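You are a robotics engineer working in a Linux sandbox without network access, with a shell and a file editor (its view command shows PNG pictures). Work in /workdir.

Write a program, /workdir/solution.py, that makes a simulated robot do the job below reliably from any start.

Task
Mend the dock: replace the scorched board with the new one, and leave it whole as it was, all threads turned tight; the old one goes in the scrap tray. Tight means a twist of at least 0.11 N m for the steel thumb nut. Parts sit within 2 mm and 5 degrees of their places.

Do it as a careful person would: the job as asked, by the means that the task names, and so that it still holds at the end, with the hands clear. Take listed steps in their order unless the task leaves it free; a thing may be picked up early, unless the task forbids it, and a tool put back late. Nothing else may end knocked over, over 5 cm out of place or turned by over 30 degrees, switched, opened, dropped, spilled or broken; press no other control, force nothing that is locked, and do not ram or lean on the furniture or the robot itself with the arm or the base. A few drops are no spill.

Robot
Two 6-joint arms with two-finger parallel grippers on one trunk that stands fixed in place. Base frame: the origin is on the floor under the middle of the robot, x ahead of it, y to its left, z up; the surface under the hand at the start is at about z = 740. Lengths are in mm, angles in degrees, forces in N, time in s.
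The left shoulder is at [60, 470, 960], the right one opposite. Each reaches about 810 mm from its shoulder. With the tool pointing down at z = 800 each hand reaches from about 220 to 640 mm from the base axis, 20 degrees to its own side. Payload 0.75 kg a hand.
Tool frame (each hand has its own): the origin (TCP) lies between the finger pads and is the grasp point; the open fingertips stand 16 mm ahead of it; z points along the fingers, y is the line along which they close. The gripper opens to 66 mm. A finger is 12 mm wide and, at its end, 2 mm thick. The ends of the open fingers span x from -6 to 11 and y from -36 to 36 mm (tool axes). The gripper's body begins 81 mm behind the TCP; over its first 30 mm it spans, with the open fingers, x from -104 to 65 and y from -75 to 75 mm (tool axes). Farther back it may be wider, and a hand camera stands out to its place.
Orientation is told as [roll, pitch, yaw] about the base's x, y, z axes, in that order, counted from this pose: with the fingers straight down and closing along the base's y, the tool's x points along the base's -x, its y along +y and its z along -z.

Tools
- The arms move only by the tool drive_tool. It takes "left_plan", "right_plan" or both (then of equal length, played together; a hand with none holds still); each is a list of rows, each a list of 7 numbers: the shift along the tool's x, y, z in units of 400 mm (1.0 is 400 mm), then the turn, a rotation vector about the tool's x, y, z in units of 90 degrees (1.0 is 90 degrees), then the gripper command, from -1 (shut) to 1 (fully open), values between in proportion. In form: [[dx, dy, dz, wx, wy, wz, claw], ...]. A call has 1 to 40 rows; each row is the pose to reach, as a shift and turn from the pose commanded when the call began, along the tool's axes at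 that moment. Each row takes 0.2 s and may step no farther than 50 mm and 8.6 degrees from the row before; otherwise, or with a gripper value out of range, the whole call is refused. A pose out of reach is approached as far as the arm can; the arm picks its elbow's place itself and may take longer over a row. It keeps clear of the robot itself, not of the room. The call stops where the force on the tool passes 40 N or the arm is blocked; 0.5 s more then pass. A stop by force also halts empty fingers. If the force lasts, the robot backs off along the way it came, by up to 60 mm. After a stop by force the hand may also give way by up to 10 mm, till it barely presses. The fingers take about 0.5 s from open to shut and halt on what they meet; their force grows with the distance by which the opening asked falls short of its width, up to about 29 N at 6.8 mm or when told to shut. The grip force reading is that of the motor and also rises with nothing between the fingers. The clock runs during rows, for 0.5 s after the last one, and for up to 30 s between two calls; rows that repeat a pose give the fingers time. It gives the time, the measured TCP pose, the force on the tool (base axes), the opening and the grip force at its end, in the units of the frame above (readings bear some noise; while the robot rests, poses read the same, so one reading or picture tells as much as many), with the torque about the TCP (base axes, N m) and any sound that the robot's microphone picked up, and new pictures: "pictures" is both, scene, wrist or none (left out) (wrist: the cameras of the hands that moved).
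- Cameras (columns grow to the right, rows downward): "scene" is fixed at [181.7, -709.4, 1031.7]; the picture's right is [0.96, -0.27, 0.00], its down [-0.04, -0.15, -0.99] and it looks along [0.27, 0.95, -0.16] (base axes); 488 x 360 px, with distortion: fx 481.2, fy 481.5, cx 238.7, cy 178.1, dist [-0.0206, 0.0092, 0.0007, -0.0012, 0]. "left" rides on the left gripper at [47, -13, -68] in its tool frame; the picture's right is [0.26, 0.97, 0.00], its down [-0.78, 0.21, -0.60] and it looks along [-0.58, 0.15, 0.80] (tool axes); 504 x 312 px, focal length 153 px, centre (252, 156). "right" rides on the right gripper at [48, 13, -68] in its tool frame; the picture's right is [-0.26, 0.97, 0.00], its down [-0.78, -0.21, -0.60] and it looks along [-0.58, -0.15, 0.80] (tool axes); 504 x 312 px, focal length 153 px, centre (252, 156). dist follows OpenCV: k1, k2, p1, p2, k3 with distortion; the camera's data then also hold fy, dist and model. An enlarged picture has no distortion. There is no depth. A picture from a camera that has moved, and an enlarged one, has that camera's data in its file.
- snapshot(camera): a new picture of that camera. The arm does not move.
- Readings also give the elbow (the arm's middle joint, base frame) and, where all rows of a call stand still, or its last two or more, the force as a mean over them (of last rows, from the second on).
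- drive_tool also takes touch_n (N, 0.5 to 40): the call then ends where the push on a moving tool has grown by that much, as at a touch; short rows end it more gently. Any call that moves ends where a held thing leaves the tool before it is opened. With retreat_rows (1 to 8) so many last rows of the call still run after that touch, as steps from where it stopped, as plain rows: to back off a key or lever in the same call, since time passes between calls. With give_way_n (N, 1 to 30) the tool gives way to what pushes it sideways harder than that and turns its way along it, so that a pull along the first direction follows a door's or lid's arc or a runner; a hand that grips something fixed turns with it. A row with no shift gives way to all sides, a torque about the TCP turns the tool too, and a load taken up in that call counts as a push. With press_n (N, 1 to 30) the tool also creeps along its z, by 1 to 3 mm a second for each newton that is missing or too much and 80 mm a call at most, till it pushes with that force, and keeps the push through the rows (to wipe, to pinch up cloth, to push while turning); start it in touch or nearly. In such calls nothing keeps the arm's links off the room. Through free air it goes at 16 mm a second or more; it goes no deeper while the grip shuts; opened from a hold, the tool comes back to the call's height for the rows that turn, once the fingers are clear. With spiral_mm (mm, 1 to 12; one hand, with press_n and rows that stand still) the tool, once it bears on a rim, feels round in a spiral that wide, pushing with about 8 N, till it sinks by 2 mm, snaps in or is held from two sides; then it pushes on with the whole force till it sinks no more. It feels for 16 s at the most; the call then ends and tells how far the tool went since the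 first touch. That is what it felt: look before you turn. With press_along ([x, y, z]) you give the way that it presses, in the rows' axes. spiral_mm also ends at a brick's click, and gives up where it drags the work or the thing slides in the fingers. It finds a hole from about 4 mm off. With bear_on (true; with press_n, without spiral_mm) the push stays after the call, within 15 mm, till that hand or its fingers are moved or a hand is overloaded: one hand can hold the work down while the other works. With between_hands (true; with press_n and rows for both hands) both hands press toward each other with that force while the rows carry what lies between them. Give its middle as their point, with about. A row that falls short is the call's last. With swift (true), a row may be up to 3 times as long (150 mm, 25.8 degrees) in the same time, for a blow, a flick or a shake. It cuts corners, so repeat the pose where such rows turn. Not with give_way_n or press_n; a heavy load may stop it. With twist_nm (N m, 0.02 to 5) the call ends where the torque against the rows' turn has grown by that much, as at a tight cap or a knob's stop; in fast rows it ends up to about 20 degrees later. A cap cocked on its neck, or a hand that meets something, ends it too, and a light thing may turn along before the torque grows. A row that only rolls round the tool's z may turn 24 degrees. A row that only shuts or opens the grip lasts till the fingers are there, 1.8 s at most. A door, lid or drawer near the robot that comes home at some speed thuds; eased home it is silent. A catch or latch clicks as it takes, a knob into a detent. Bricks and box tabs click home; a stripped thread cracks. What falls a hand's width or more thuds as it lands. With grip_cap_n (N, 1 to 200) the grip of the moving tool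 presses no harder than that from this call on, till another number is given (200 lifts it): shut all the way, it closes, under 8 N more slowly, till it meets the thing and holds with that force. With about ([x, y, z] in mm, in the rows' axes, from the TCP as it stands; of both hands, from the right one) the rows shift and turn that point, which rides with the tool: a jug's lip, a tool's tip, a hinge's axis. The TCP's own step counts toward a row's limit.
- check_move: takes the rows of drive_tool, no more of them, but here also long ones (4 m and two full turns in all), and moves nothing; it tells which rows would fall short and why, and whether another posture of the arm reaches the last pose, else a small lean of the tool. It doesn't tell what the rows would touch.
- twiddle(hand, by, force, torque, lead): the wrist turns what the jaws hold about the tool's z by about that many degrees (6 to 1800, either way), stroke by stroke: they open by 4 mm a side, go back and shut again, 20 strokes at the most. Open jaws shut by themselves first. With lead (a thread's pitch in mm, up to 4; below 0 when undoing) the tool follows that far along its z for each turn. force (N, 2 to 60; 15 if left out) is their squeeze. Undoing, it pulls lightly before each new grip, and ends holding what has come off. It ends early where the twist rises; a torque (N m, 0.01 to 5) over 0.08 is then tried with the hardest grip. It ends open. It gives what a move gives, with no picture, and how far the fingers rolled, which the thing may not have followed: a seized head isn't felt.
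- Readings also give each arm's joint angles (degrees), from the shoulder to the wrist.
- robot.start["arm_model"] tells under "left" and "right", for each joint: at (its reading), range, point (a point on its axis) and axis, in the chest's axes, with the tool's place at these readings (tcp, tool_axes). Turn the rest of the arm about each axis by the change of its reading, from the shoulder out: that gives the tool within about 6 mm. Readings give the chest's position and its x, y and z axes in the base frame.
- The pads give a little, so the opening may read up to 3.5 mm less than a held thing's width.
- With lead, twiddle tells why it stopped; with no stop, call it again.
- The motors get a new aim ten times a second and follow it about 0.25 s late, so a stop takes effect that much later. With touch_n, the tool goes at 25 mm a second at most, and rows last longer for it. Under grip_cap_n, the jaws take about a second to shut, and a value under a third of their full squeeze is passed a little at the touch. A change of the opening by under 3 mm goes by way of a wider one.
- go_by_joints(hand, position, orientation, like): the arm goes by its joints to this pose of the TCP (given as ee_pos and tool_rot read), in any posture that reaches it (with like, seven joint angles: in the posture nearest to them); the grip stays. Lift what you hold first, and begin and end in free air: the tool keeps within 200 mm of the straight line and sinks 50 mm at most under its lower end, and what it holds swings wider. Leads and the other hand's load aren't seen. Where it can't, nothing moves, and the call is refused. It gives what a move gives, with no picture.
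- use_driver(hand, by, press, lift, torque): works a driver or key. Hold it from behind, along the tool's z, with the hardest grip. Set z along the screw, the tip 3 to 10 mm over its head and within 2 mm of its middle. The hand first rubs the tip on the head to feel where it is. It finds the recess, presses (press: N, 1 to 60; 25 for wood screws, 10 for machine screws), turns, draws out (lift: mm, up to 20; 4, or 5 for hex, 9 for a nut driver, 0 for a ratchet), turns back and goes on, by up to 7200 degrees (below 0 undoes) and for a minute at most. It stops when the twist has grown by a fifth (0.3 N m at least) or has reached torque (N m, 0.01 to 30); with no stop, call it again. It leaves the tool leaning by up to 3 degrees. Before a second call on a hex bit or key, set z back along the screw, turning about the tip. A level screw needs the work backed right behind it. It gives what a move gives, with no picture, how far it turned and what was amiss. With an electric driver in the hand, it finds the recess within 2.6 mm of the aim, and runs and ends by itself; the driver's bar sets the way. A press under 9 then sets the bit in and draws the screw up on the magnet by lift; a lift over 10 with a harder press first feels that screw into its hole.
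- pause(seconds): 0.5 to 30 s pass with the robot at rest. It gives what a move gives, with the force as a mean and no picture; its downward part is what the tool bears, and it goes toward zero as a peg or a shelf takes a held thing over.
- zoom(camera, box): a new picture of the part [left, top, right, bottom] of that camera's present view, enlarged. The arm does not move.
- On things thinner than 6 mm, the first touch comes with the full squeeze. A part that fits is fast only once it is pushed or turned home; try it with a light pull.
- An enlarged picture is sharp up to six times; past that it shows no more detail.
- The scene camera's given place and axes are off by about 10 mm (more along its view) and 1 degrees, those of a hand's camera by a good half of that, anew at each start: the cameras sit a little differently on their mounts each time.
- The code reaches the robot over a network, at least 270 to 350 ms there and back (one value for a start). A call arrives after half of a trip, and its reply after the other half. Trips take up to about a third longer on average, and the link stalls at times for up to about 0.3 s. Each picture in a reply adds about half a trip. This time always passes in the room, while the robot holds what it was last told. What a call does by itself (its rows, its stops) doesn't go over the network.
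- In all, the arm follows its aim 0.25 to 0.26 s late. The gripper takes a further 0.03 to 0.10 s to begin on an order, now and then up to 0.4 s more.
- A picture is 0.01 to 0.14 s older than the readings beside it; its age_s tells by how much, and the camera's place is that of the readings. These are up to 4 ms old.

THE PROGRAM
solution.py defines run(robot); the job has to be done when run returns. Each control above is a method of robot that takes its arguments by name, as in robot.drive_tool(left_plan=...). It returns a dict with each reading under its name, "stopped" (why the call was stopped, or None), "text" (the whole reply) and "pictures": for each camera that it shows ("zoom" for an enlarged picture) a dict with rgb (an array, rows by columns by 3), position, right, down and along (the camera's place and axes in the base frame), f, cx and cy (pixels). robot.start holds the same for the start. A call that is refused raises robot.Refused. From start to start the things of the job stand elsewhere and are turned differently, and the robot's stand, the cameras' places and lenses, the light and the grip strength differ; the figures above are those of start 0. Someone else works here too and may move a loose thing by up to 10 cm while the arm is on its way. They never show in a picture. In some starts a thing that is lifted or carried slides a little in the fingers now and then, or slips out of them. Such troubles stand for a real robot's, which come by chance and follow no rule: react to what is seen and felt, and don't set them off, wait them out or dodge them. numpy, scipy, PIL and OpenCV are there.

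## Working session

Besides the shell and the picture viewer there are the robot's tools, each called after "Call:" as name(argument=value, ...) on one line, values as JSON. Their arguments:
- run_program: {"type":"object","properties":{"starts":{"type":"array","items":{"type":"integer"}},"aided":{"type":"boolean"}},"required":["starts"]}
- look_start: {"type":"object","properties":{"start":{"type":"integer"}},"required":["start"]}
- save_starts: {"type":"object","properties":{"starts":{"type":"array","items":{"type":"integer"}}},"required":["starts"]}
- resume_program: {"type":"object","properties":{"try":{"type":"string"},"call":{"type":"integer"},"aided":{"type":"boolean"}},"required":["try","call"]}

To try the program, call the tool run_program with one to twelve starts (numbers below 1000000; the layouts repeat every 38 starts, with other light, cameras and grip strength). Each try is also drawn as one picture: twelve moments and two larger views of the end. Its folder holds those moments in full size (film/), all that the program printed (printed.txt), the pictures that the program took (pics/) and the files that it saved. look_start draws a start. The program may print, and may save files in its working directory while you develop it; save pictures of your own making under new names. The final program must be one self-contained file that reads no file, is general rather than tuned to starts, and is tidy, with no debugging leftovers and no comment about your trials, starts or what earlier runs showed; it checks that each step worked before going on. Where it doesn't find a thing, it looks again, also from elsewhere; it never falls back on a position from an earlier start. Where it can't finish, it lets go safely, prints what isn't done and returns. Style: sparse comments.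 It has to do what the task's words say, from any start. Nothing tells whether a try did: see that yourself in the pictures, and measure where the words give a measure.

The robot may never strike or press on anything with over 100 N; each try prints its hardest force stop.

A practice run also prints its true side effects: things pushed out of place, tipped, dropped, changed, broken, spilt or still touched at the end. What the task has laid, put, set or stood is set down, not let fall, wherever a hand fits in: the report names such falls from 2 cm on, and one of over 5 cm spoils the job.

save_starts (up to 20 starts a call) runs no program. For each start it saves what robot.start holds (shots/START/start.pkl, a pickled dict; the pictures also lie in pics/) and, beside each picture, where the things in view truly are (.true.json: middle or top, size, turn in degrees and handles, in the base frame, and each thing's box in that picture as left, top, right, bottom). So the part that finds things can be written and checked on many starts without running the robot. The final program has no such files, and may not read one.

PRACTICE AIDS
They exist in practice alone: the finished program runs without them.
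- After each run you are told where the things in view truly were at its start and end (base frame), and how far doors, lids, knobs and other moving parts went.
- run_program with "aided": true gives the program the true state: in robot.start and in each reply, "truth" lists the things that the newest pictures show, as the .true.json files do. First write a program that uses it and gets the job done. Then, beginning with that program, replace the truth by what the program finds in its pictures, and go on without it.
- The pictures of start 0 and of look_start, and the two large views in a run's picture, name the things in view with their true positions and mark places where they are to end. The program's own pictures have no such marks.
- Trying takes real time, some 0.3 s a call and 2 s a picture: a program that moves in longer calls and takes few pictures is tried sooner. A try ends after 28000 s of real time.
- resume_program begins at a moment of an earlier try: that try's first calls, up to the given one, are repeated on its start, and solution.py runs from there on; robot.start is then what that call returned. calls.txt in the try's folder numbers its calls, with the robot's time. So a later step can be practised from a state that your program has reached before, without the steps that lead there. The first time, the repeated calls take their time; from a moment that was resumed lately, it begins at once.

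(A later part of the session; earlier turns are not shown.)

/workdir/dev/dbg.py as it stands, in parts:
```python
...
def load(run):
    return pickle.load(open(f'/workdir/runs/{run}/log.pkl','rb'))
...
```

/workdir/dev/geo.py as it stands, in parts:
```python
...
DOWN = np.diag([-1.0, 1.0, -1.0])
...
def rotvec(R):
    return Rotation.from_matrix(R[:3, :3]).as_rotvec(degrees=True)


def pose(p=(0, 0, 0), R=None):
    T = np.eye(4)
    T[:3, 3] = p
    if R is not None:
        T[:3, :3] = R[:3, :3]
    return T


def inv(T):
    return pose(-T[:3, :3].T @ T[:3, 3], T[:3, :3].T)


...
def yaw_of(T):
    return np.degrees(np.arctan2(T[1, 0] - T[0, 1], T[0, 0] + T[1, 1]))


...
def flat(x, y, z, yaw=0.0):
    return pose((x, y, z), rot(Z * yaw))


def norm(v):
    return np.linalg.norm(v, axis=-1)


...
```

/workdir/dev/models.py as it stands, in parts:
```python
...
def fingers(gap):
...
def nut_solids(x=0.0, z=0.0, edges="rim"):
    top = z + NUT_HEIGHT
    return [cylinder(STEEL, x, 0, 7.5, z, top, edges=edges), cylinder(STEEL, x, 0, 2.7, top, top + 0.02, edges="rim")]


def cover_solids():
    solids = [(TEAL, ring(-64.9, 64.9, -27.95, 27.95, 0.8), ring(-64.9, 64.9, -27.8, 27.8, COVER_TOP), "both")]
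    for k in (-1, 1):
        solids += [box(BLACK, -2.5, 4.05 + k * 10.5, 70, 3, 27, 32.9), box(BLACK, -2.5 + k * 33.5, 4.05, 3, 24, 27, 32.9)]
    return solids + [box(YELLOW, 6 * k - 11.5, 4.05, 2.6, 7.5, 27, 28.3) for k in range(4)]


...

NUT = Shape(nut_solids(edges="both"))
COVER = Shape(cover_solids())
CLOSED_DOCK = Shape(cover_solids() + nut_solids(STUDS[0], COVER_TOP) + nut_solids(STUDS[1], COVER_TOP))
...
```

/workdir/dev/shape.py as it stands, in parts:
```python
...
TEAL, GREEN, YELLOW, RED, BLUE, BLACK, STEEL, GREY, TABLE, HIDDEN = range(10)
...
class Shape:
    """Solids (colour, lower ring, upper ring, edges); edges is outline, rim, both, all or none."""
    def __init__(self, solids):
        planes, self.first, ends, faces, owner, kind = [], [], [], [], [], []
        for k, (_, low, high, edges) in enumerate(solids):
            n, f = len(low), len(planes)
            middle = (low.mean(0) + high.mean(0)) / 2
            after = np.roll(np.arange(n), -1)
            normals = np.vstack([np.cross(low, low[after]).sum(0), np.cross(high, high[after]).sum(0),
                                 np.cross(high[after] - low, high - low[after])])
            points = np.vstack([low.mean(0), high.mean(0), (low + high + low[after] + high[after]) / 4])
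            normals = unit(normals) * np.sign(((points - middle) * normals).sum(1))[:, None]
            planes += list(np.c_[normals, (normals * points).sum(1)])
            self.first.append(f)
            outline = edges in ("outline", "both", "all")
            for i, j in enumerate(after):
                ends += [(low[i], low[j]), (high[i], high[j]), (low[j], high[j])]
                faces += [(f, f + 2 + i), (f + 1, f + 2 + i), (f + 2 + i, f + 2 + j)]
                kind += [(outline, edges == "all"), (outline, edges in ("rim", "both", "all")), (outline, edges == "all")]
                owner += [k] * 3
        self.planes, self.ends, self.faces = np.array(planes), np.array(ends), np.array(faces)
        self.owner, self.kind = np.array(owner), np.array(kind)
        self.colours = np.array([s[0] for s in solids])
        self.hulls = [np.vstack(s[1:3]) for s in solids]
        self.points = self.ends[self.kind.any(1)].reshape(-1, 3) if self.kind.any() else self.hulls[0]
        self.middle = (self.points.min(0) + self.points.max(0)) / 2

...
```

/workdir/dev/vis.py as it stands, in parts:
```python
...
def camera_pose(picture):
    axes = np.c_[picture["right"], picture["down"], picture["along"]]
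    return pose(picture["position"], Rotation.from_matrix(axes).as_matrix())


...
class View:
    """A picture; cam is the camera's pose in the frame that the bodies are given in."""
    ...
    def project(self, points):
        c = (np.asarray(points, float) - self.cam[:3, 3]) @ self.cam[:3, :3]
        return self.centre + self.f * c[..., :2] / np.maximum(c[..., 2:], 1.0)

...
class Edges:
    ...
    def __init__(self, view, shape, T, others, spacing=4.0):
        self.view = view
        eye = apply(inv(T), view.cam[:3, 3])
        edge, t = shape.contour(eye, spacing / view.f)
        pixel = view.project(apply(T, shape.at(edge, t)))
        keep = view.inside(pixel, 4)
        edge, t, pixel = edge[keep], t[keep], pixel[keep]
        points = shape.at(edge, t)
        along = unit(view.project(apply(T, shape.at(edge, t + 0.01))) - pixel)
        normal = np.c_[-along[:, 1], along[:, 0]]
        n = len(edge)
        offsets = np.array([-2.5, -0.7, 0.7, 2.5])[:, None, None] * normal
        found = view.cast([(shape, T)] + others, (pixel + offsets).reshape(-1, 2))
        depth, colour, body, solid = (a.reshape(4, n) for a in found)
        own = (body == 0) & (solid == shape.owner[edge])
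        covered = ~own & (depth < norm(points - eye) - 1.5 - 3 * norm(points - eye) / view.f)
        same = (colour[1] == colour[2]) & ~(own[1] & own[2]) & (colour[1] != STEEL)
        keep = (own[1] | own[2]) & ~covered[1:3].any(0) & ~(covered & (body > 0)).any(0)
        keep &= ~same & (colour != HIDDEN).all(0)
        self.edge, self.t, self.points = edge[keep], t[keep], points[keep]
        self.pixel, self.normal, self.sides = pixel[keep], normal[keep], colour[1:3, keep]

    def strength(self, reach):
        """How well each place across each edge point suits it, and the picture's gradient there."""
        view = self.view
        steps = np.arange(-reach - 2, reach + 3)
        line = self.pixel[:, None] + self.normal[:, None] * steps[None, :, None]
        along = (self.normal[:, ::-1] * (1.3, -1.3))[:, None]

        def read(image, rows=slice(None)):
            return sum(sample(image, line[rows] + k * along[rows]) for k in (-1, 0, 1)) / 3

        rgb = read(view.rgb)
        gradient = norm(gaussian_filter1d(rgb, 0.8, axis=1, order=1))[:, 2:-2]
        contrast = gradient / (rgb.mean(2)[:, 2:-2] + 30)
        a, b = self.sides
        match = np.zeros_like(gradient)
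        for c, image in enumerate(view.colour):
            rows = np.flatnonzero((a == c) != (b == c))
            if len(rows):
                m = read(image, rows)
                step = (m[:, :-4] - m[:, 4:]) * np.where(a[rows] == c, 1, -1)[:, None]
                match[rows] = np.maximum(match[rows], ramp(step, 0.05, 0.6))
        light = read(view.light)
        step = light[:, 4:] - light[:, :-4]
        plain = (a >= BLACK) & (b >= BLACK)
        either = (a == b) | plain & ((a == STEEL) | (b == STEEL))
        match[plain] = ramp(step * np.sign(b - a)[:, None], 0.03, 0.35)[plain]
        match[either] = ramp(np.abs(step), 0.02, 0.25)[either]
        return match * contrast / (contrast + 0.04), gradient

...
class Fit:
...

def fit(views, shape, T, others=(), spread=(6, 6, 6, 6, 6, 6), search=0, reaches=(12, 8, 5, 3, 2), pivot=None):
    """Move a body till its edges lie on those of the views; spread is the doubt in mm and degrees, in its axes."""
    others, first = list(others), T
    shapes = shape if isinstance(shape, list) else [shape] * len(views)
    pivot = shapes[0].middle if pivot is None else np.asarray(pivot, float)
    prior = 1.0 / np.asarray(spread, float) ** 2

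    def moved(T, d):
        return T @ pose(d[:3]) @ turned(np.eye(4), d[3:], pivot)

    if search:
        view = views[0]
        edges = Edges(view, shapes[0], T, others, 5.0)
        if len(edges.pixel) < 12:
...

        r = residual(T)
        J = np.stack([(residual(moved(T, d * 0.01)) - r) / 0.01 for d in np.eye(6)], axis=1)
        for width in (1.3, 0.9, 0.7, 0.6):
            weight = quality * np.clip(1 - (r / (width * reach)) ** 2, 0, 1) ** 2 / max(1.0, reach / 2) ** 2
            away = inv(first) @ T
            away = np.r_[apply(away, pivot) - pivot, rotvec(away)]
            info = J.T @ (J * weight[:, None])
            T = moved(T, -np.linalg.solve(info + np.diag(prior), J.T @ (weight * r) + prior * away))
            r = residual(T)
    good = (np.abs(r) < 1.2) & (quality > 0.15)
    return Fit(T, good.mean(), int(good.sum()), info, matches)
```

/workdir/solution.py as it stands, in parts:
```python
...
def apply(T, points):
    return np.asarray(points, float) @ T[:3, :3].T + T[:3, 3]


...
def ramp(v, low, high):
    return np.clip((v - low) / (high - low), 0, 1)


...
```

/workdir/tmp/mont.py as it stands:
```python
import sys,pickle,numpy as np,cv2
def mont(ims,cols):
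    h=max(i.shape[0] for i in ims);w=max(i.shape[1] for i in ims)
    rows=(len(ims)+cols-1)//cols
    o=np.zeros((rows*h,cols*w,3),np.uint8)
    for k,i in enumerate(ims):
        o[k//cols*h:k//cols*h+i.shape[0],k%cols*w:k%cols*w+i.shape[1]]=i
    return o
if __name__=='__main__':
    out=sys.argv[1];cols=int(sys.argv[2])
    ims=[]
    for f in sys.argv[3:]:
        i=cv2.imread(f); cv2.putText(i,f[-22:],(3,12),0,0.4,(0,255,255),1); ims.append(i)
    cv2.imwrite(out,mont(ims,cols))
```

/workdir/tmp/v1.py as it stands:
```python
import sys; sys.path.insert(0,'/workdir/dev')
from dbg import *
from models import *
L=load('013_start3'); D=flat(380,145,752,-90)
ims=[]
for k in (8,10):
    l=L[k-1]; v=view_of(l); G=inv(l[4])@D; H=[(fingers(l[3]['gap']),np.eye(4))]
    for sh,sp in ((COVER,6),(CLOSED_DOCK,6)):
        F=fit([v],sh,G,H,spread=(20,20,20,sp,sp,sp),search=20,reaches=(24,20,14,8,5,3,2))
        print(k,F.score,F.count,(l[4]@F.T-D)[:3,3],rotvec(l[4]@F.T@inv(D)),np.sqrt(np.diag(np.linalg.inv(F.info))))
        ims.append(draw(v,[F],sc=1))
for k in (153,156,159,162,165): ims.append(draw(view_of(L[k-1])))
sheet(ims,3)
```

View /workdir/tmp/a.png

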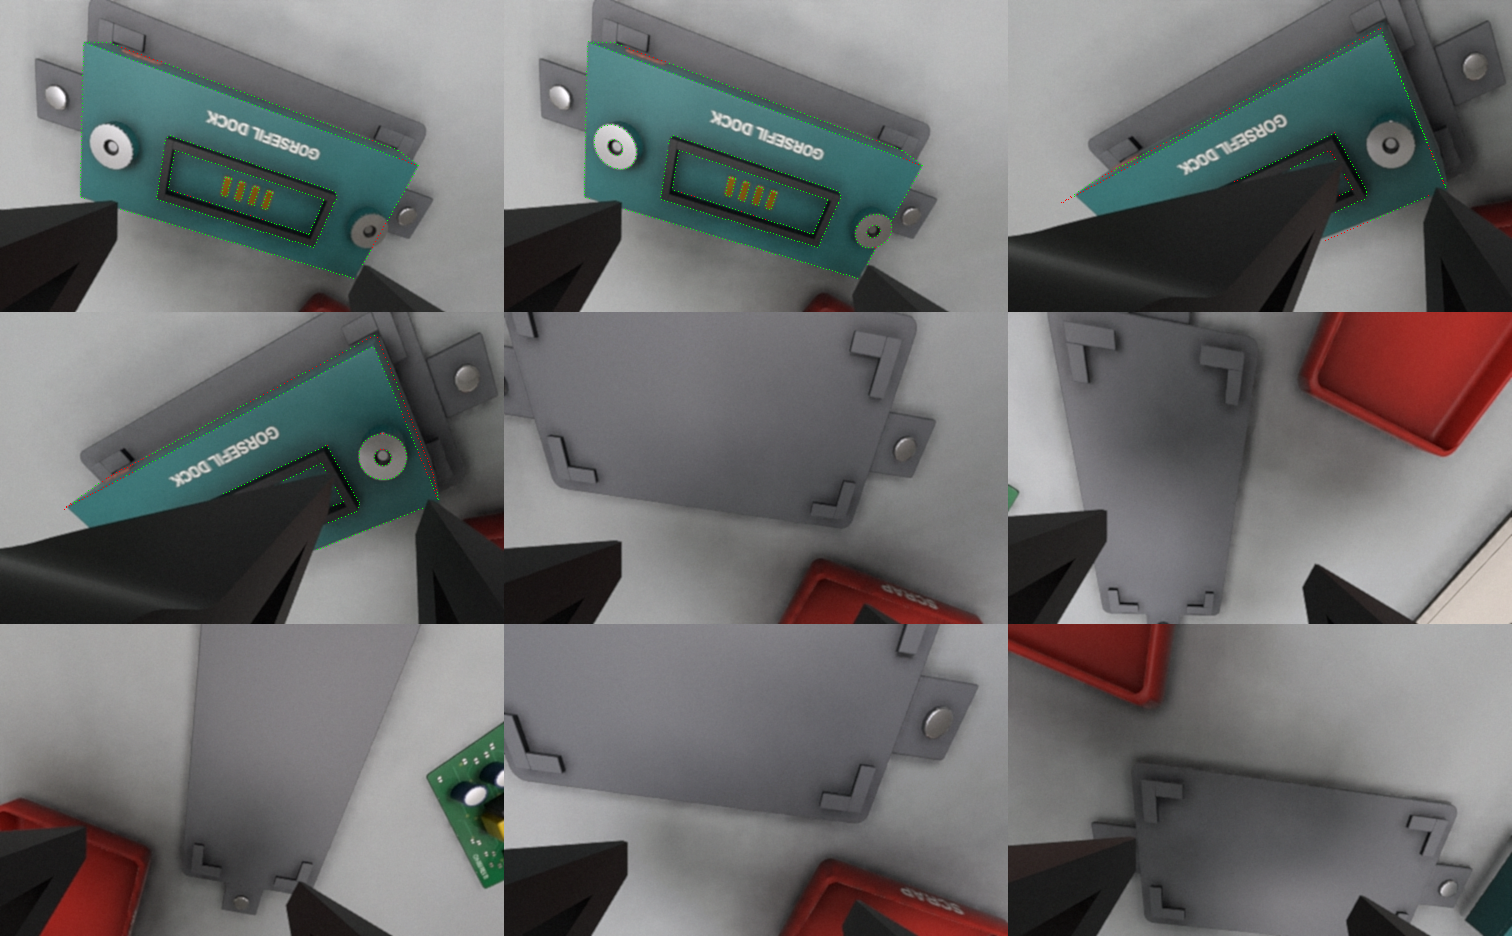

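```bash
cd /workdir/dev; python3 - <<'EOF'
s=open('vis.py').read()
s=s.replace('''        self.pixel, self.normal, self.sides = pixel[keep], normal[keep], colour[1:3, keep]
''','''        self.pixel, self.normal = pixel[keep], normal[keep]
        self.sides = np.where(colour[1] == colour[2], colour[::3], colour[1:3])[:, keep]
        top = view.project(apply(T, shape.tops[shape.owner[self.edge]]))
        self.inward = np.sign(((top - self.pixel) * self.normal).sum(1))
''')
s=s.replace('''        either = (a == b) | plain & ((a == STEEL) | (b == STEEL))
        match[plain] = ramp(step * np.sign(b - a)[:, None], 0.03, 0.35)[plain]
''','''        either = plain & ((a == STEEL) | (b == STEEL))
        match[plain] = ramp(step * np.sign(b - a)[:, None], 0.03, 0.35)[plain]
        match[a == b] = ramp(step * self.inward[:, None], 0.02, 0.25)[a == b]
''')
open('vis.py','w').write(s)
s=open('shape.py').read()
s=s.replace('''        self.hulls = [''','''        self.tops = np.array([s[2].mean(0) for s in solids])
        self.hulls = [''')
open('shape.py','w').write(s)
s=open('models.py').read()
s=s.replace('COVER_TOP), "both")]','COVER_TOP), "rim")]').replace('NUT = Shape(nut_solids(edges="both"))','NUT = Shape(nut_solids())')
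open('models.py','w').write(s)
EOF
python3 /workdir/tmp/v1.py; python3 - <<'EOF'
import pickle
z=pickle.load(open('/workdir/runs/007_start0/z.pkl','rb'))
print(type(z),len(z)); 
for e in z[:30]: print([ (k if not isinstance(v,(str,float,int)) else (k,v)) for k,v in e.items()] if isinstance(e,dict) else [x if isinstance(x,(str,float,int)) else type(x) for x in e])
EOF
tail -c 1800 /workdir/runs/007_start0/solution.py
```

```text
8 0.9605734767025089 536 [ 2.44 -0.71 -0.74] [ 1.   -0.99 -2.09] [0.06 0.04 0.11 0.22 0.16 0.07]
8 0.9781931464174455 628 [ 2.5  -0.72 -0.76] [ 0.99 -1.12 -2.11] [0.05 0.04 0.09 0.19 0.15 0.06]
10 0.7038327526132404 202 [-0.22  2.29  0.97] [-1.18  0.36 -0.32] [0.06 0.06 0.22 0.53 0.37 0.09]
10 0.8484848484848485 280 [ 0.1  -0.03  0.09] [ 0.09 -0.03 -0.14] [0.07 0.06 0.17 0.25 0.19 0.09]
<class 'tuple'> 2
[<class 'dict'>, <class 'dict'>, <class 'dict'>, <class 'dict'>, <class 'dict'>, <class 'dict'>, <class 'dict'>, <class 'dict'>, <class 'dict'>, <class 'dict'>, <class 'dict'>, <class 'dict'>, <class 'dict'>, <class 'dict'>, <class 'dict'>, <class 'dict'>, <class 'dict'>, <class 'dict'>, <class 'dict'>, <class 'dict'>, <class 'dict'>, <class 'dict'>, <class 'dict'>, <class 'dict'>]
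['new board', 'dock cover', 'steel thumb nut', 'scrap tray', 'dock base', 'dock leaflet', 'middle frame']
.M=[a.R.T@(p['position']-a.p),a.R.T@p['right'],a.R.T@p['down'],a.R.T@p['along']]
    for n,a in A.items(): a.go([330,a.sg*330,960])
    for n,a in A.items():
        S=np.array([60,470*a.sg,960])
        def z(u,v,k,tag):
            W,H=(504,312)
            w,h=W/k/2,H/k/2
            u=np.clip(u,w,W-w);v=np.clip(v,h,H-h)
            r=robot.zoom(camera=n,box=[float(u-w),float(v-h),float(u+w),float(v+h)]); p=r['pictures']['zoom']; p['cam']=n;p['tag']=tag; p['read']={k:v for k,v in a.last.items() if k!='pictures'}; P.append(p)
        def at(X,k,tag):
            R=a.R; m=a.M
            cam=dict(position=a.p+R@m[0],right=R@m[1],down=R@m[2],along=R@m[3],f=152.6,cx=252,cy=156)
            z(*proj(cam,X),k,tag)
        def ok(p,R): return np.linalg.norm(p-200*R[:,2]-S)<590
        a.go([300,a.sg*60,860],R0,hold=2)
        for g in (66,40,15):
            a.go(gap=g,hold=3); z(252,165,3,'fin')
        a.go(gap=66)
        for X,tag,V in ((D,'dock',[(0,0,90,0),(20,0,60,0),(20,0,50,45),(20,0,50,-45),(0,0,50,-80),(0,50,45,0),(0,0,120,-45),(-60,60,100,-45),(-100,100,100,-45)]),(B,'board',[(15,0,45,0),(15,0,45,-70),(15,0,45,70),(0,0,90,0)]),(TR,'tray',[(0,0,90,0),(0,0,90,-60)])):
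            for dx,dy,dz,yaw in V:
                R=rpy([0,0,yaw*a.sg]);p=X-R[:,0]*max(dx,0)+[min(dx,0),dy*a.sg,dz]
                if not ok(p,R): continue
                if np.linalg.norm((p-a.cp)[:2])>40 and min(p[2],a.cp[2])<825:
                    a.go([*a.cp[:2],max(830,a.cp[2])]);a.go([*p[:2],max(830,p[2])],R)
                a.go(p,R,hold=2)
                d=np.linalg.norm(X-(a.p+a.R@a.M[0]))
                at(X,float(np.clip(d/(45 if tag=='board' else 70),1.2,4)),tag)
        a.go([*a.cp[:2],max(a.cp[2],850)])
        a.go([330,a.sg*330,960],R0)
    pickle.dump((P,T),open('z.pkl','wb'))
```

```bash
cd /workdir/dev; cat >> vis.py <<'EOF'

def locate(view, shape, T, others=(), doubt=3.0, spread=(6, 6, 6, 0.2, 0.2, 0.2), good=0.88):
    """Fit a body that may lie up to doubt mm from T, in several ways, and keep the best."""
    scale = view.f / max(norm(apply(T, shape.middle) - view.cam[:3, 3]), 30)
    reach = int(np.clip(1.3 * doubt * scale, 6, 90))
    best = fit([view], shape, T, others, spread, reach, (7, 5, 3, 2))
    if best.score < good:
        wide = fit([view], shape, T, others, spread, reach, (24, 18, 12, 8, 5, 3, 2))
        best = max(best, wide, key=lambda f: f.score)
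    if best.score < good:
        again = fit([view], shape, best.T, others, spread, min(reach, 20), (5, 3, 2), prior=T)
        best = max(best, again, key=lambda f: f.score)
    return best
EOF
python3 - <<'EOF'
s=open('/workdir/dev/vis.py').read()
s=s.replace('''reaches=(12, 8, 5, 3, 2), pivot=None):''','''reaches=(12, 8, 5, 3, 2), pivot=None,
        prior=None):''').replace('others, first = list(others), T','others, first = list(others), T if prior is None else prior')
s=s.replace('prior = 1.0 / np.asarray(spread, float) ** 2','pull = 1.0 / np.asarray(spread, float) ** 2').replace('np.diag(prior), J.T @ (weight * r) + prior * away','np.diag(pull), J.T @ (weight * r) + pull * away')
open('/workdir/dev/vis.py','w').write(s)
EOF
cat > /workdir/tmp/v2.py <<'EOF'
import sys; sys.path.insert(0,'/workdir/dev')
from dbg import *
from models import *
def reading(r,n): return pose(r[n+'_ee_pos'],Rotation.from_euler('xyz',r[n+'_tool_rot'],degrees=True).as_matrix()@DOWN)
OUT=[]
for run in sorted(glob.glob('/workdir/runs/007*')):
    P,T=pickle.load(open(run+'/z.pkl','rb'))
    for n in ('left','right'):
        Q=[p for p in P if p['cam']==n]
        fin=[p for p in Q if p['tag']=='fin']
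        M=inv(reading(fin[0]['read'],n))@camera_pose(fin[0]); M0=M
        views=[View(p,M) for p in fin[:2]];shapes=[fingers(p['read'][n+'_finger_gap']) for p in fin[:2]]
        best=Fit(np.eye(4))
        for start in np.vstack([np.zeros(3), 6 * np.eye(3), -6 * np.eye(3)]):
            found = fit(views, shapes, pose(start), spread=(6, 6, 6, 0.5, 0.5, 0.5), search=45,reaches=(24, 18, 12, 8, 5, 3, 2, 2), pivot=M[:3, 3])
            best = max(best, found, key=lambda f: f.score)
            if best.score > 0.85: break
        M=inv(best.T)@M
        print(run[-8:],n,'%.2f'%best.score,M[:3,3]-M0[:3,3],rotvec(best.T),np.sqrt(np.diag(np.linalg.inv(best.info))))
        D=flat(*T['dock cover']['centre'][:2],752,-90); off=np.zeros(3); sk=np.eye(3)
        for p in Q:
            R=reading(p['read'],n); gap=p['read'][n+'_finger_gap']
            e=dict(run=run[-8:],arm=n,p=p,M=M,M0=M0,R=R,gap=gap,tag=p['tag'],truth=T,finfo=best.info)
            if p['tag']=='dock':
                H=pose(R[:3,3]+off,sk@R[:3,:3])
                F=locate(View(p,M),CLOSED_DOCK,inv(H)@D,[(fingers(gap),np.eye(4))],15,(20,20,20,6,6,6))
                H=D@inv(F.T); e.update(G=F.T,score=F.score,info=F.info)
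                if F.score>.7: off,sk=H[:3,3]-R[:3,3],H[:3,:3]@R[:3,:3].T
                print('   %.2f %d'%(F.score,F.count),R[:3,3]-D[:3,3],round(yaw_of(R@pose(R=DOWN))),H[:3,3]-R[:3,3],rotvec(H@inv(R)))
            e['H']=pose(R[:3,3]+off,sk@R[:3,:3]); OUT.append(e)
pickle.dump(OUT,open('/workdir/tmp/set7.pkl','wb'))
EOF
time python3 /workdir/tmp/v2.py
```

```text
7_start0 left 0.59 [ 4.53 -5.07 -2.44] [ 0.71 -0.64 -0.19] [0.15 0.24 0.21 0.14 0.12 0.09]
   0.98 592 [ -1.2   2.5 112.1] 0 [-0.02 -0.8   4.49] [ 0.86 -0.96  1.56]
   0.99 587 [18.7  3.7 82.9] 0 [-0.61 -0.87  4.13] [ 0.89 -1.05  1.48]
   0.94 482 [10.7 17.2 60.3] 45 [ 1.71 -1.64  3.67] [ 1.67 -0.42  1.38]
   0.97 532 [13.6 -9.3 72.6] -45 [-1.51 -0.04  4.31] [ 0.86 -0.84  1.53]
   0.99 544 [-1.6  4.5 59. ] -80 [-0.93  1.26  4.28] [ 0.99 -0.6   1.53]
   0.96 473 [-1.3 51.5 65.1] 0 [-0.4  -1.15  4.06] [ 0.82 -0.98  1.24]
   0.98 605 [ -0.2   2.4 143. ] -45 [-0.81  0.32  4.32] [ 0.92 -0.69  1.77]
   0.92 517 [-59.6  62.7 115.9] -45 [-0.24  1.09  3.13] [ 0.51 -0.9   1.12]
   0.92 505 [-99.6 102.  119.6] -45 [0.7  1.11 3.06] [ 0.43 -0.77  0.97]
7_start0 right 0.84 [-0.53 -4.14  1.62] [ 0.37  0.18 -0.61] [0.12 0.18 0.13 0.08 0.1  0.09]
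   0.93 466 [ -0.2 -50.5  72.4] 0 [ 1.14 -3.63  1.14] [-0.9   0.98 -1.34]
   0.87 513 [-60.8 -61.2 113.5] 45 [ 1.56 -4.61  0.09] [-0.65  1.   -1.25]
   0.94 520 [-100.3 -101.5  116.9] 45 [ 2.85 -3.79 -0.16] [-0.63  0.84 -1.22]
_start16 left 0.90 [ 5.32 -2.74  4.95] [0.34 0.4  0.44] [0.11 0.15 0.1  0.07 0.09 0.07]
   0.97 611 [ -2.6   3.4 113.3] 0 [-0.43  3.09  3.7 ] [-2.48  3.13  2.19]
   0.97 594 [15.1  2.6 83. ] 0 [0.02 2.81 3.91] [-2.71  2.93  2.28]
   0.94 510 [ 9.1 15.9 63.5] 44 [0.93 3.15 3.54] [-2.42  3.92  2.47]
   0.95 563 [ 12.7 -10.7  73.3] -45 [-0.18  3.1   3.89] [-2.66  3.11  2.27]
   0.98 569 [-2.3  4.4 62.9] -80 [-0.29  3.13  3.4 ] [-2.79  2.96  2.52]
   0.96 509 [-2.4 50.7 67.5] 0 [-0.23  3.    2.94] [-2.67  2.47  2.77]
   0.97 634 [ -2.    3.7 139.3] -45 [-0.75  3.24  3.71] [-2.89  3.4   1.77]
   0.91 533 [-60.8  63.2 118.2] -45 [-1.12  3.23  1.75] [-2.84  2.87  2.46]
   0.86 471 [-101.2  101.4  121.3] -45 [-0.85  2.94  0.74] [-2.67  2.78  2.65]
_start16 right 0.98 [-4.25 -4.19  3.09] [-0.44 -0.63 -0.23] [0.11 0.14 0.1  0.07 0.09 0.06]
   0.93 573 [-60.  -61.8 127.5] 45 [-3.08  5.7   0.16] [ 2.04 -0.72  1.54]
   0.97 544 [-100.  -103.4  115.8] 45 [-2.52  6.32 -0.35] [ 2.15 -0.58  1.63]
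_start26 left 0.90 [ 2.78 -3.76 -4.38] [ 0.06 -1.13  0.18] [0.11 0.15 0.12 0.08 0.1  0.06]
   0.95 591 [  0.8   2.8 112.1] 0 [ 0.25 -1.58 -0.61] [ 0.52 -1.22  1.33]
   0.91 559 [19.4  3.9 82.2] 0 [ 0.05 -1.5  -0.9 ] [ 0.66 -1.28  1.37]
   0.97 508 [10.7 16.8 60.7] 45 [ 0.   -1.12 -1.13] [ 0.83 -1.2   1.29]
   0.92 523 [ 13.8 -11.6  73.5] -45 [-0.4  -1.51 -0.9 ] [ 0.53 -1.39  1.26]
   0.97 551 [-1.6  3.5 60.9] -80 [-0.31 -1.3  -1.28] [ 0.41 -1.25  1.28]
   0.92 440 [-0.3 51.8 66. ] -1 [-0.08 -1.08 -0.98] [ 0.59 -1.29  1.12]
   0.94 601 [  1.    2.9 144.3] -45 [ 0.   -1.62 -1.08] [ 0.57 -1.14  1.52]
   0.84 491 [-59.5  62.  115.2] -45 [ 0.68 -1.19 -1.85] [ 0.18 -1.35  0.97]
   0.91 509 [-99.3 102.1 118.2] -45 [ 1.31 -1.2  -1.74] [ 0.23 -1.22  0.87]
_start26 right 0.84 [ 1.03 -2.61  1.79] [-0.14  0.05 -0.23] [0.12 0.17 0.13 0.08 0.1  0.08]
   0.96 520 [ -2.4 -49.6  74.2] 0 [0.55 0.21 0.61] [-0.3  -0.96 -2.2 ]
   0.85 509 [-61.3 -62.5 114.9] 45 [ 0.86 -0.01  0.21] [ 0.05 -0.96 -2.09]
   0.95 524 [-101.2 -102.   117.4] 45 [ 1.92 -0.4  -0.54] [ 0.15 -0.98 -1.8 ]
7_start3 left 0.90 [-1.47  3.9   4.01] [0.01 0.85 0.49] [0.11 0.15 0.1  0.07 0.1  0.06]
   0.97 621 [ -0.3   2.  105.7] 0 [-0.52  2.45  0.94] [-1.15  0.97  2.05]
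   0.99 625 [16.9  2.7 83.3] 0 [0.1  2.51 1.21] [-1.21  0.93  2.09]
   0.95 487 [11.4 14.6 66.5] 44 [0.21 2.48 1.13] [-0.79  1.38  2.19]
   0.99 586 [ 11.6 -10.9  72.1] -45 [-0.05  2.27  1.16] [-1.21  1.14  2.23]
   0.98 565 [-2.1  3.4 63.3] -80 [-0.35  2.66  0.84] [-1.55  1.19  2.22]
   0.93 467 [-0.3 50.3 69.7] 0 [-0.29  2.57  0.8 ] [-1.19  0.67  2.34]
   0.97 644 [ -3.4   2.9 135.6] -45 [-0.14  2.34  0.98] [-1.51  1.4   1.97]
   0.93 566 [-62.8  62.7 118.5] -45 [-0.52  2.68 -0.38] [-1.66  0.98  2.02]
   0.92 515 [-102.3  102.   120.4] -45 [-0.08  2.4  -1.46] [-1.55  0.94  2.1 ]
7_start3 right 1.00 [-0.27  0.05 -2.47] [-1.04  0.35 -0.06] [0.1  0.16 0.1  0.07 0.09 0.07]
   0.93 515 [-100.1 -101.3  126.1] 45 [-3.04  3.72  2.46] [ 2.56  0.92 -0.11]
_start32 left 0.90 [-9.66 -6.7  -3.22] [-0.53  0.34  0.02] [0.16 0.2  0.19 0.08 0.12 0.11]
   0.97 590 [ -0.6   4.  112.3] 0 [ 2.85  2.53 -0.  ] [ 1.23 -0.85  0.14]
   0.98 573 [17.3  2.4 82.4] 0 [ 2.82  2.21 -0.09] [ 1.43 -0.69  0.11]
   0.94 457 [10.8 16.9 63.6] 44 [ 2.41  2.17 -0.1 ] [ 1.83 -0.72 -0.01]
   0.94 498 [12.9 -9.7 73. ] -45 [2.49 1.66 0.12] [ 1.33 -0.96  0.13]
   0.94 505 [-0.9  4.  62.9] -80 [ 1.89  2.18 -0.32] [ 1.18 -1.04 -0.06]
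   0.89 344 [-1.4 52.2 67.2] -1 [1.86 2.28 0.34] [ 1.64 -0.75 -0.1 ]
   0.79 467 [  0.1   4.1 144. ] -45 [ 7.02  2.33 -0.42] [1.25 1.23 0.28]
   0.80 492 [-59.6  62.8 119.7] -45 [ 2.43  3.29 -1.47] [ 1.01 -1.13 -0.21]
   0.90 527 [-99.3 102.5 122.5] -45 [ 3.08  3.6  -1.55] [ 0.99 -0.98 -0.28]
_start32 right 0.97 [ 1.5  -0.18 -2.68] [ 0.2   0.06 -0.03] [0.1  0.15 0.1  0.07 0.09 0.06]
   0.85 498 [-59.  -62.3 125.3] 45 [ 1.23  1.55 -2.82] [-0.86 -2.76 -2.73]
   0.92 510 [-100.6 -103.4  115.8] 46 [ 2.44  1.64 -3.18] [-0.76 -2.73 -2.03]
_start36 left 0.72 [-2.35  3.98 -1.56] [0.15 0.21 0.16] [0.18 0.2  0.16 0.09 0.16 0.11]
   0.94 559 [ -0.6   3.4 105.1] 0 [-4.63 -8.68  1.49] [-2.62 -1.57 -4.  ]
   0.98 590 [18.5  4.8 83.8] 0 [-4.51 -8.52  1.79] [-2.71 -1.62 -4.04]
   0.99 521 [12.  16.5 66.3] 45 [-4.1  -8.41  1.49] [-2.46 -1.64 -3.99]
   0.95 537 [13.7 -9.4 73.4] -45 [-4.78 -9.24  1.7 ] [-2.59 -1.62 -3.95]
   0.96 490 [-0.7  5.2 64.5] -80 [-4.89 -9.13  1.43] [-2.9  -1.43 -3.99]
   0.92 429 [-0.4 50.9 70.6] 0 [-4.17 -8.45  1.36] [-2.62 -1.9  -3.98]
   0.97 602 [ -1.1   3.3 139.4] -45 [-4.53 -8.64  1.85] [-2.71 -1.36 -4.  ]
   0.85 509 [-59.9  61.5 119.9] -45 [-4.8  -8.23  0.59] [-3.   -1.59 -4.1 ]
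   0.92 521 [-99.7 101.9 123.2] -45 [-4.48 -8.68  0.29] [-3.16 -1.37 -4.16]
_start36 right 1.00 [4.97 8.81 3.05] [-0.33  0.31  0.19] [0.11 0.14 0.1  0.07 0.09 0.07]
   0.92 527 [ -1.3 -48.   75.1] 1 [ 2.52 -6.22 -2.12] [-1.37  0.3   1.27]
   0.90 502 [-60.4 -59.3 112.3] 45 [ 2.91 -6.67 -2.8 ] [-1.12  0.11  1.42]
   0.92 500 [-100.6 -100.5  117.1] 45 [ 3.74 -6.92 -2.92] [-1.16  0.28  1.4 ]
real	0m12.505s
user	0m24.093s
sys	0m0.323s
```

```bash
cd /workdir/dev; ls -la . ../runs ../tmp; cat geo.py shape.py
```

```text
.:
total 120
drwxr-xr-x 2 agent agent  4096 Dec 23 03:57 .
drwxr-xr-x 8 agent agent  4096 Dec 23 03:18 ..
-rw-r--r-- 1 agent agent  9332 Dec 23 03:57 arm.py
-rw-r--r-- 1 agent agent  6875 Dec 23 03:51 arm_old.py
-rw-r--r-- 1 agent agent   609 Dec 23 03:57 build.py
-rw-r--r-- 1 agent agent  3439 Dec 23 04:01 dbg.py
-rw-r--r-- 1 agent agent  1852 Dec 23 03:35 e1.py
-rw-r--r-- 1 agent agent  2661 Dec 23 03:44 e2.py
-rw-r--r-- 1 agent agent   986 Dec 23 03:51 e3.py
-rw-r--r-- 1 agent agent  1317 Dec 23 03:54 e4.py
-rw-r--r-- 1 agent agent  4447 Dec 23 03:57 e5.py
-rw-r--r-- 1 agent agent  1457 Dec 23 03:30 geo.py
-rw-r--r-- 1 agent agent  1131 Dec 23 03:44 kin0.py
-rw-r--r-- 1 agent agent  2741 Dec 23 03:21 lib0.py
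-rw-r--r-- 1 agent agent  2173 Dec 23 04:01 models.py
-rw-r--r-- 1 agent agent  2313 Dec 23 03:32 models0.py
-rw-r--r-- 1 agent agent  4309 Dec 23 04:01 shape.py
-rw-r--r-- 1 agent agent   825 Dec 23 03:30 t1.py
-rw-r--r-- 1 agent agent   470 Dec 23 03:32 t2.py
-rw-r--r-- 1 agent agent   614 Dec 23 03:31 t3.py
-rw-r--r-- 1 agent agent  1074 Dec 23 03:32 t4.py
-rw-r--r-- 1 agent agent   487 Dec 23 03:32 t5.py
-rw-r--r-- 1 agent agent 10561 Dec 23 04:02 vis.py

../runs:
total 92
drwxr-xr-x 23 agent agent 4096 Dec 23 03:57 .
drwxr-xr-x  8 agent agent 4096 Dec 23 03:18 ..
drwxr-xr-x  3 agent agent 4096 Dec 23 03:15 002_start1
drwxr-xr-x  4 agent agent 4096 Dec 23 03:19 004_start2
drwxr-xr-x  4 agent agent 4096 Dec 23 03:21 005_start24
drwxr-xr-x  4 agent agent 4096 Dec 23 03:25 006_start0
drwxr-xr-x  4 agent agent 4096 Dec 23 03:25 006_start38
drwxr-xr-x  4 agent agent 4096 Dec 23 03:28 007_start0
drwxr-xr-x  4 agent agent 4096 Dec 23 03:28 007_start16
drwxr-xr-x  4 agent agent 4096 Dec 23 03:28 007_start26
drwxr-xr-x  4 agent agent 4096 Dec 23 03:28 007_start3
drwxr-xr-x  4 agent agent 4096 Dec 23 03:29 007_start32
drwxr-xr-x  4 agent agent 4096 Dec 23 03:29 007_start36
drwxr-xr-x  4 agent agent 4096 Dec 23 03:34 008_start0
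drwxr-xr-x  4 agent agent 4096 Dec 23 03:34 008_start38
drwxr-xr-x  4 agent agent 4096 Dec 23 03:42 009_start3
drwxr-xr-x  4 agent agent 4096 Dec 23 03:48 010_start0
drwxr-xr-x  4 agent agent 4096 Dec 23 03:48 010_start3
drwxr-xr-x  4 agent agent 4096 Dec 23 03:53 011_start0
drwxr-xr-x  4 agent agent 4096 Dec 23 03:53 011_start3
drwxr-xr-x  4 agent agent 4096 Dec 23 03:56 012_start0
drwxr-xr-x  4 agent agent 4096 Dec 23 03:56 012_start3
drwxr-xr-x  4 agent agent 4096 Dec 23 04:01 013_start3

../tmp:
total 138192
drwxr-xr-x 2 agent agent     4096 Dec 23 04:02 .
drwxr-xr-x 8 agent agent     4096 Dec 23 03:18 ..
-rw-r--r-- 1 agent agent  1712087 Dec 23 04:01 a.png
-rw-r--r-- 1 agent agent  1194272 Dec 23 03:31 b.png
-rw-r--r-- 1 agent agent      939 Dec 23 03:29 click.py
-rw-r--r-- 1 agent agent     7371 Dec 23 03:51 edit1.py
-rw-r--r-- 1 agent agent 43782211 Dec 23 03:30 fits1.pkl
-rw-r--r-- 1 agent agent 28076475 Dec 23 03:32 fits2.pkl
-rw-r--r-- 1 agent agent      380 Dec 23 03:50 k1.py
-rw-r--r-- 1 agent agent      809 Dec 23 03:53 k2.py
-rw-r--r-- 1 agent agent      973 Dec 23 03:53 k3.py
-rw-r--r-- 1 agent agent      544 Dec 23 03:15 mont.py
-rw-r--r-- 1 agent agent     2042 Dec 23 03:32 mounts.pkl
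-rw-r--r-- 1 agent agent      926 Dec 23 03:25 plot.py
-rw-r--r-- 1 agent agent 66678321 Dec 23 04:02 set7.pkl
-rw-r--r-- 1 agent agent      778 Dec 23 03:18 tab.py
-rw-r--r-- 1 agent agent      603 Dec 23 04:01 v1.py
-rw-r--r-- 1 agent agent     1949 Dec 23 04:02 v2.py
import cv2
import numpy as np
from scipy.ndimage import gaussian_filter1d
from scipy.optimize import least_squares
from scipy.spatial.transform import Rotation

# ---------------------------------------------------------------- poses (4 x 4, mm and degrees)

X, Y, Z = np.eye(3)
DOWN = np.diag([-1.0, 1.0, -1.0])


def rot(vector):
    return Rotation.from_rotvec(np.asarray(vector, float), degrees=True).as_matrix()


def rotvec(R):
    return Rotation.from_matrix(R[:3, :3]).as_rotvec(degrees=True)


def pose(p=(0, 0, 0), R=None):
    T = np.eye(4)
    T[:3, 3] = p
    if R is not None:
        T[:3, :3] = R[:3, :3]
    return T


def inv(T):
    return pose(-T[:3, :3].T @ T[:3, 3], T[:3, :3].T)


def apply(T, points):
    return np.asarray(points, float) @ T[:3, :3].T + T[:3, 3]


def shifted(T, d):
    return pose(T[:3, 3] + d, T)


def turned(T, vector, about):
    R = rot(vector)
    return pose(about - R @ about, R) @ T


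def yaw_of(T):
    return np.degrees(np.arctan2(T[1, 0] - T[0, 1], T[0, 0] + T[1, 1]))


def tilt_of(T):
    return np.degrees(np.arccos(np.clip(T[2, 2], -1, 1)))


def flat(x, y, z, yaw=0.0):
    return pose((x, y, z), rot(Z * yaw))


def norm(v):
    return np.linalg.norm(v, axis=-1)


def unit(v):
    return v / np.maximum(norm(v), 1e-9)[..., None]


def wrap(angle, period=360.0):
    return (angle + period / 2) % period - period / 2


def ramp(v, low, high):
    return np.clip((v - low) / (high - low), 0, 1)

from geo import *  #DEV
# ---------------------------------------------------------------- shapes made of convex solids

TEAL, GREEN, YELLOW, RED, BLUE, BLACK, STEEL, GREY, TABLE, HIDDEN = range(10)
HUES = {TEAL: (184, 22), GREEN: (135, 26), YELLOW: (45, 18), RED: (0, 16), BLUE: (225, 24)}


def ring(x0, x1, y0, y1, z, cut=0.0):
    if not cut:
        return np.array([(x0, y0, z), (x1, y0, z), (x1, y1, z), (x0, y1, z)], float)
    return np.array([(x0 + cut, y0, z), (x1 - cut, y0, z), (x1, y0 + cut, z), (x1, y1 - cut, z),
                     (x1 - cut, y1, z), (x0 + cut, y1, z), (x0, y1 - cut, z), (x0, y0 + cut, z)], float)


def circle(x, y, r, z, n=20):
    a = np.arange(n) * 2 * np.pi / n
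    r = r * (1 + (np.pi / n) ** 2 / 3)
    return np.c_[x + r * np.cos(a), y + r * np.sin(a), np.full(n, float(z))]


def box(colour, x, y, length, width, z0, z1, cut=0.0, edges="outline"):
    span = (x - length / 2, x + length / 2, y - width / 2, y + width / 2)
    return colour, ring(*span, z0, cut), ring(*span, z1, cut), edges


def cylinder(colour, x, y, r, z0, z1, r_top=None, edges="outline", n=20):
    return colour, circle(x, y, r, z0, n), circle(x, y, r_top or r, z1, n), edges


class Shape:
    """Solids (colour, lower ring, upper ring, edges); edges is outline, rim, both, all or none."""

    def __init__(self, solids):
        planes, self.first, ends, faces, owner, kind = [], [], [], [], [], []
        for k, (_, low, high, edges) in enumerate(solids):
            n, f = len(low), len(planes)
            middle = (low.mean(0) + high.mean(0)) / 2
            after = np.roll(np.arange(n), -1)
            normals = np.vstack([np.cross(low, low[after]).sum(0), np.cross(high, high[after]).sum(0),
                                 np.cross(high[after] - low, high - low[after])])
            points = np.vstack([low.mean(0), high.mean(0), (low + high + low[after] + high[after]) / 4])
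            normals = unit(normals) * np.sign(((points - middle) * normals).sum(1))[:, None]
            planes += list(np.c_[normals, (normals * points).sum(1)])
            self.first.append(f)
            outline = edges in ("outline", "both", "all")
            for i, j in enumerate(after):
                ends += [(low[i], low[j]), (high[i], high[j]), (low[j], high[j])]
                faces += [(f, f + 2 + i), (f + 1, f + 2 + i), (f + 2 + i, f + 2 + j)]
                kind += [(outline, edges == "all"), (outline, edges in ("rim", "both", "all")), (outline, edges == "all")]
                owner += [k] * 3
        self.planes, self.ends, self.faces = np.array(planes), np.array(ends), np.array(faces)
        self.owner, self.kind = np.array(owner), np.array(kind)
        self.colours = np.array([s[0] for s in solids])
        self.tops = np.array([s[2].mean(0) for s in solids])
        self.hulls = [np.vstack(s[1:3]) for s in solids]
        self.points = self.ends[self.kind.any(1)].reshape(-1, 3) if self.kind.any() else self.hulls[0]
        self.middle = (self.points.min(0) + self.points.max(0)) / 2

    def cast(self, eye, rays):
        """Distance and number of the first solid that each ray meets."""
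        slope = (rays @ self.planes[:, :3].T).astype(np.float32)
        slope[slope == 0] = 1e-9
        t = (self.planes[:, 3] - self.planes[:, :3] @ eye).astype(np.float32) / slope
        enter = np.maximum.reduceat(np.where(slope < 0, t, 0), self.first, axis=1)
        leave = np.minimum.reduceat(np.where(slope > 0, t, np.inf), self.first, axis=1)
        enter[enter >= leave] = np.inf
        return enter.min(1), enter.argmin(1)

    def contour(self, eye, spacing):
        """Edge number and place along it for points on the edges that show from eye."""
        front = (self.planes[:, :3] @ eye > self.planes[:, 3])[self.faces]
        shown = np.flatnonzero(self.kind[:, 0] & (front[:, 0] != front[:, 1]) | self.kind[:, 1] & front[:, 0])
        size = norm(unit(self.ends[shown, 0] - eye) - unit(self.ends[shown, 1] - eye)) + 1e-9
        total = np.cumsum(size)
        at = np.arange(spacing / 2, total[-1] if len(total) else 0, spacing)
        k = np.searchsorted(total, at)
        return shown[k], 1 - (total[k] - at) / size[k]

    def at(self, edge, t):
        return self.ends[edge, 0] + (self.ends[edge, 1] - self.ends[edge, 0]) * t[:, None]
```

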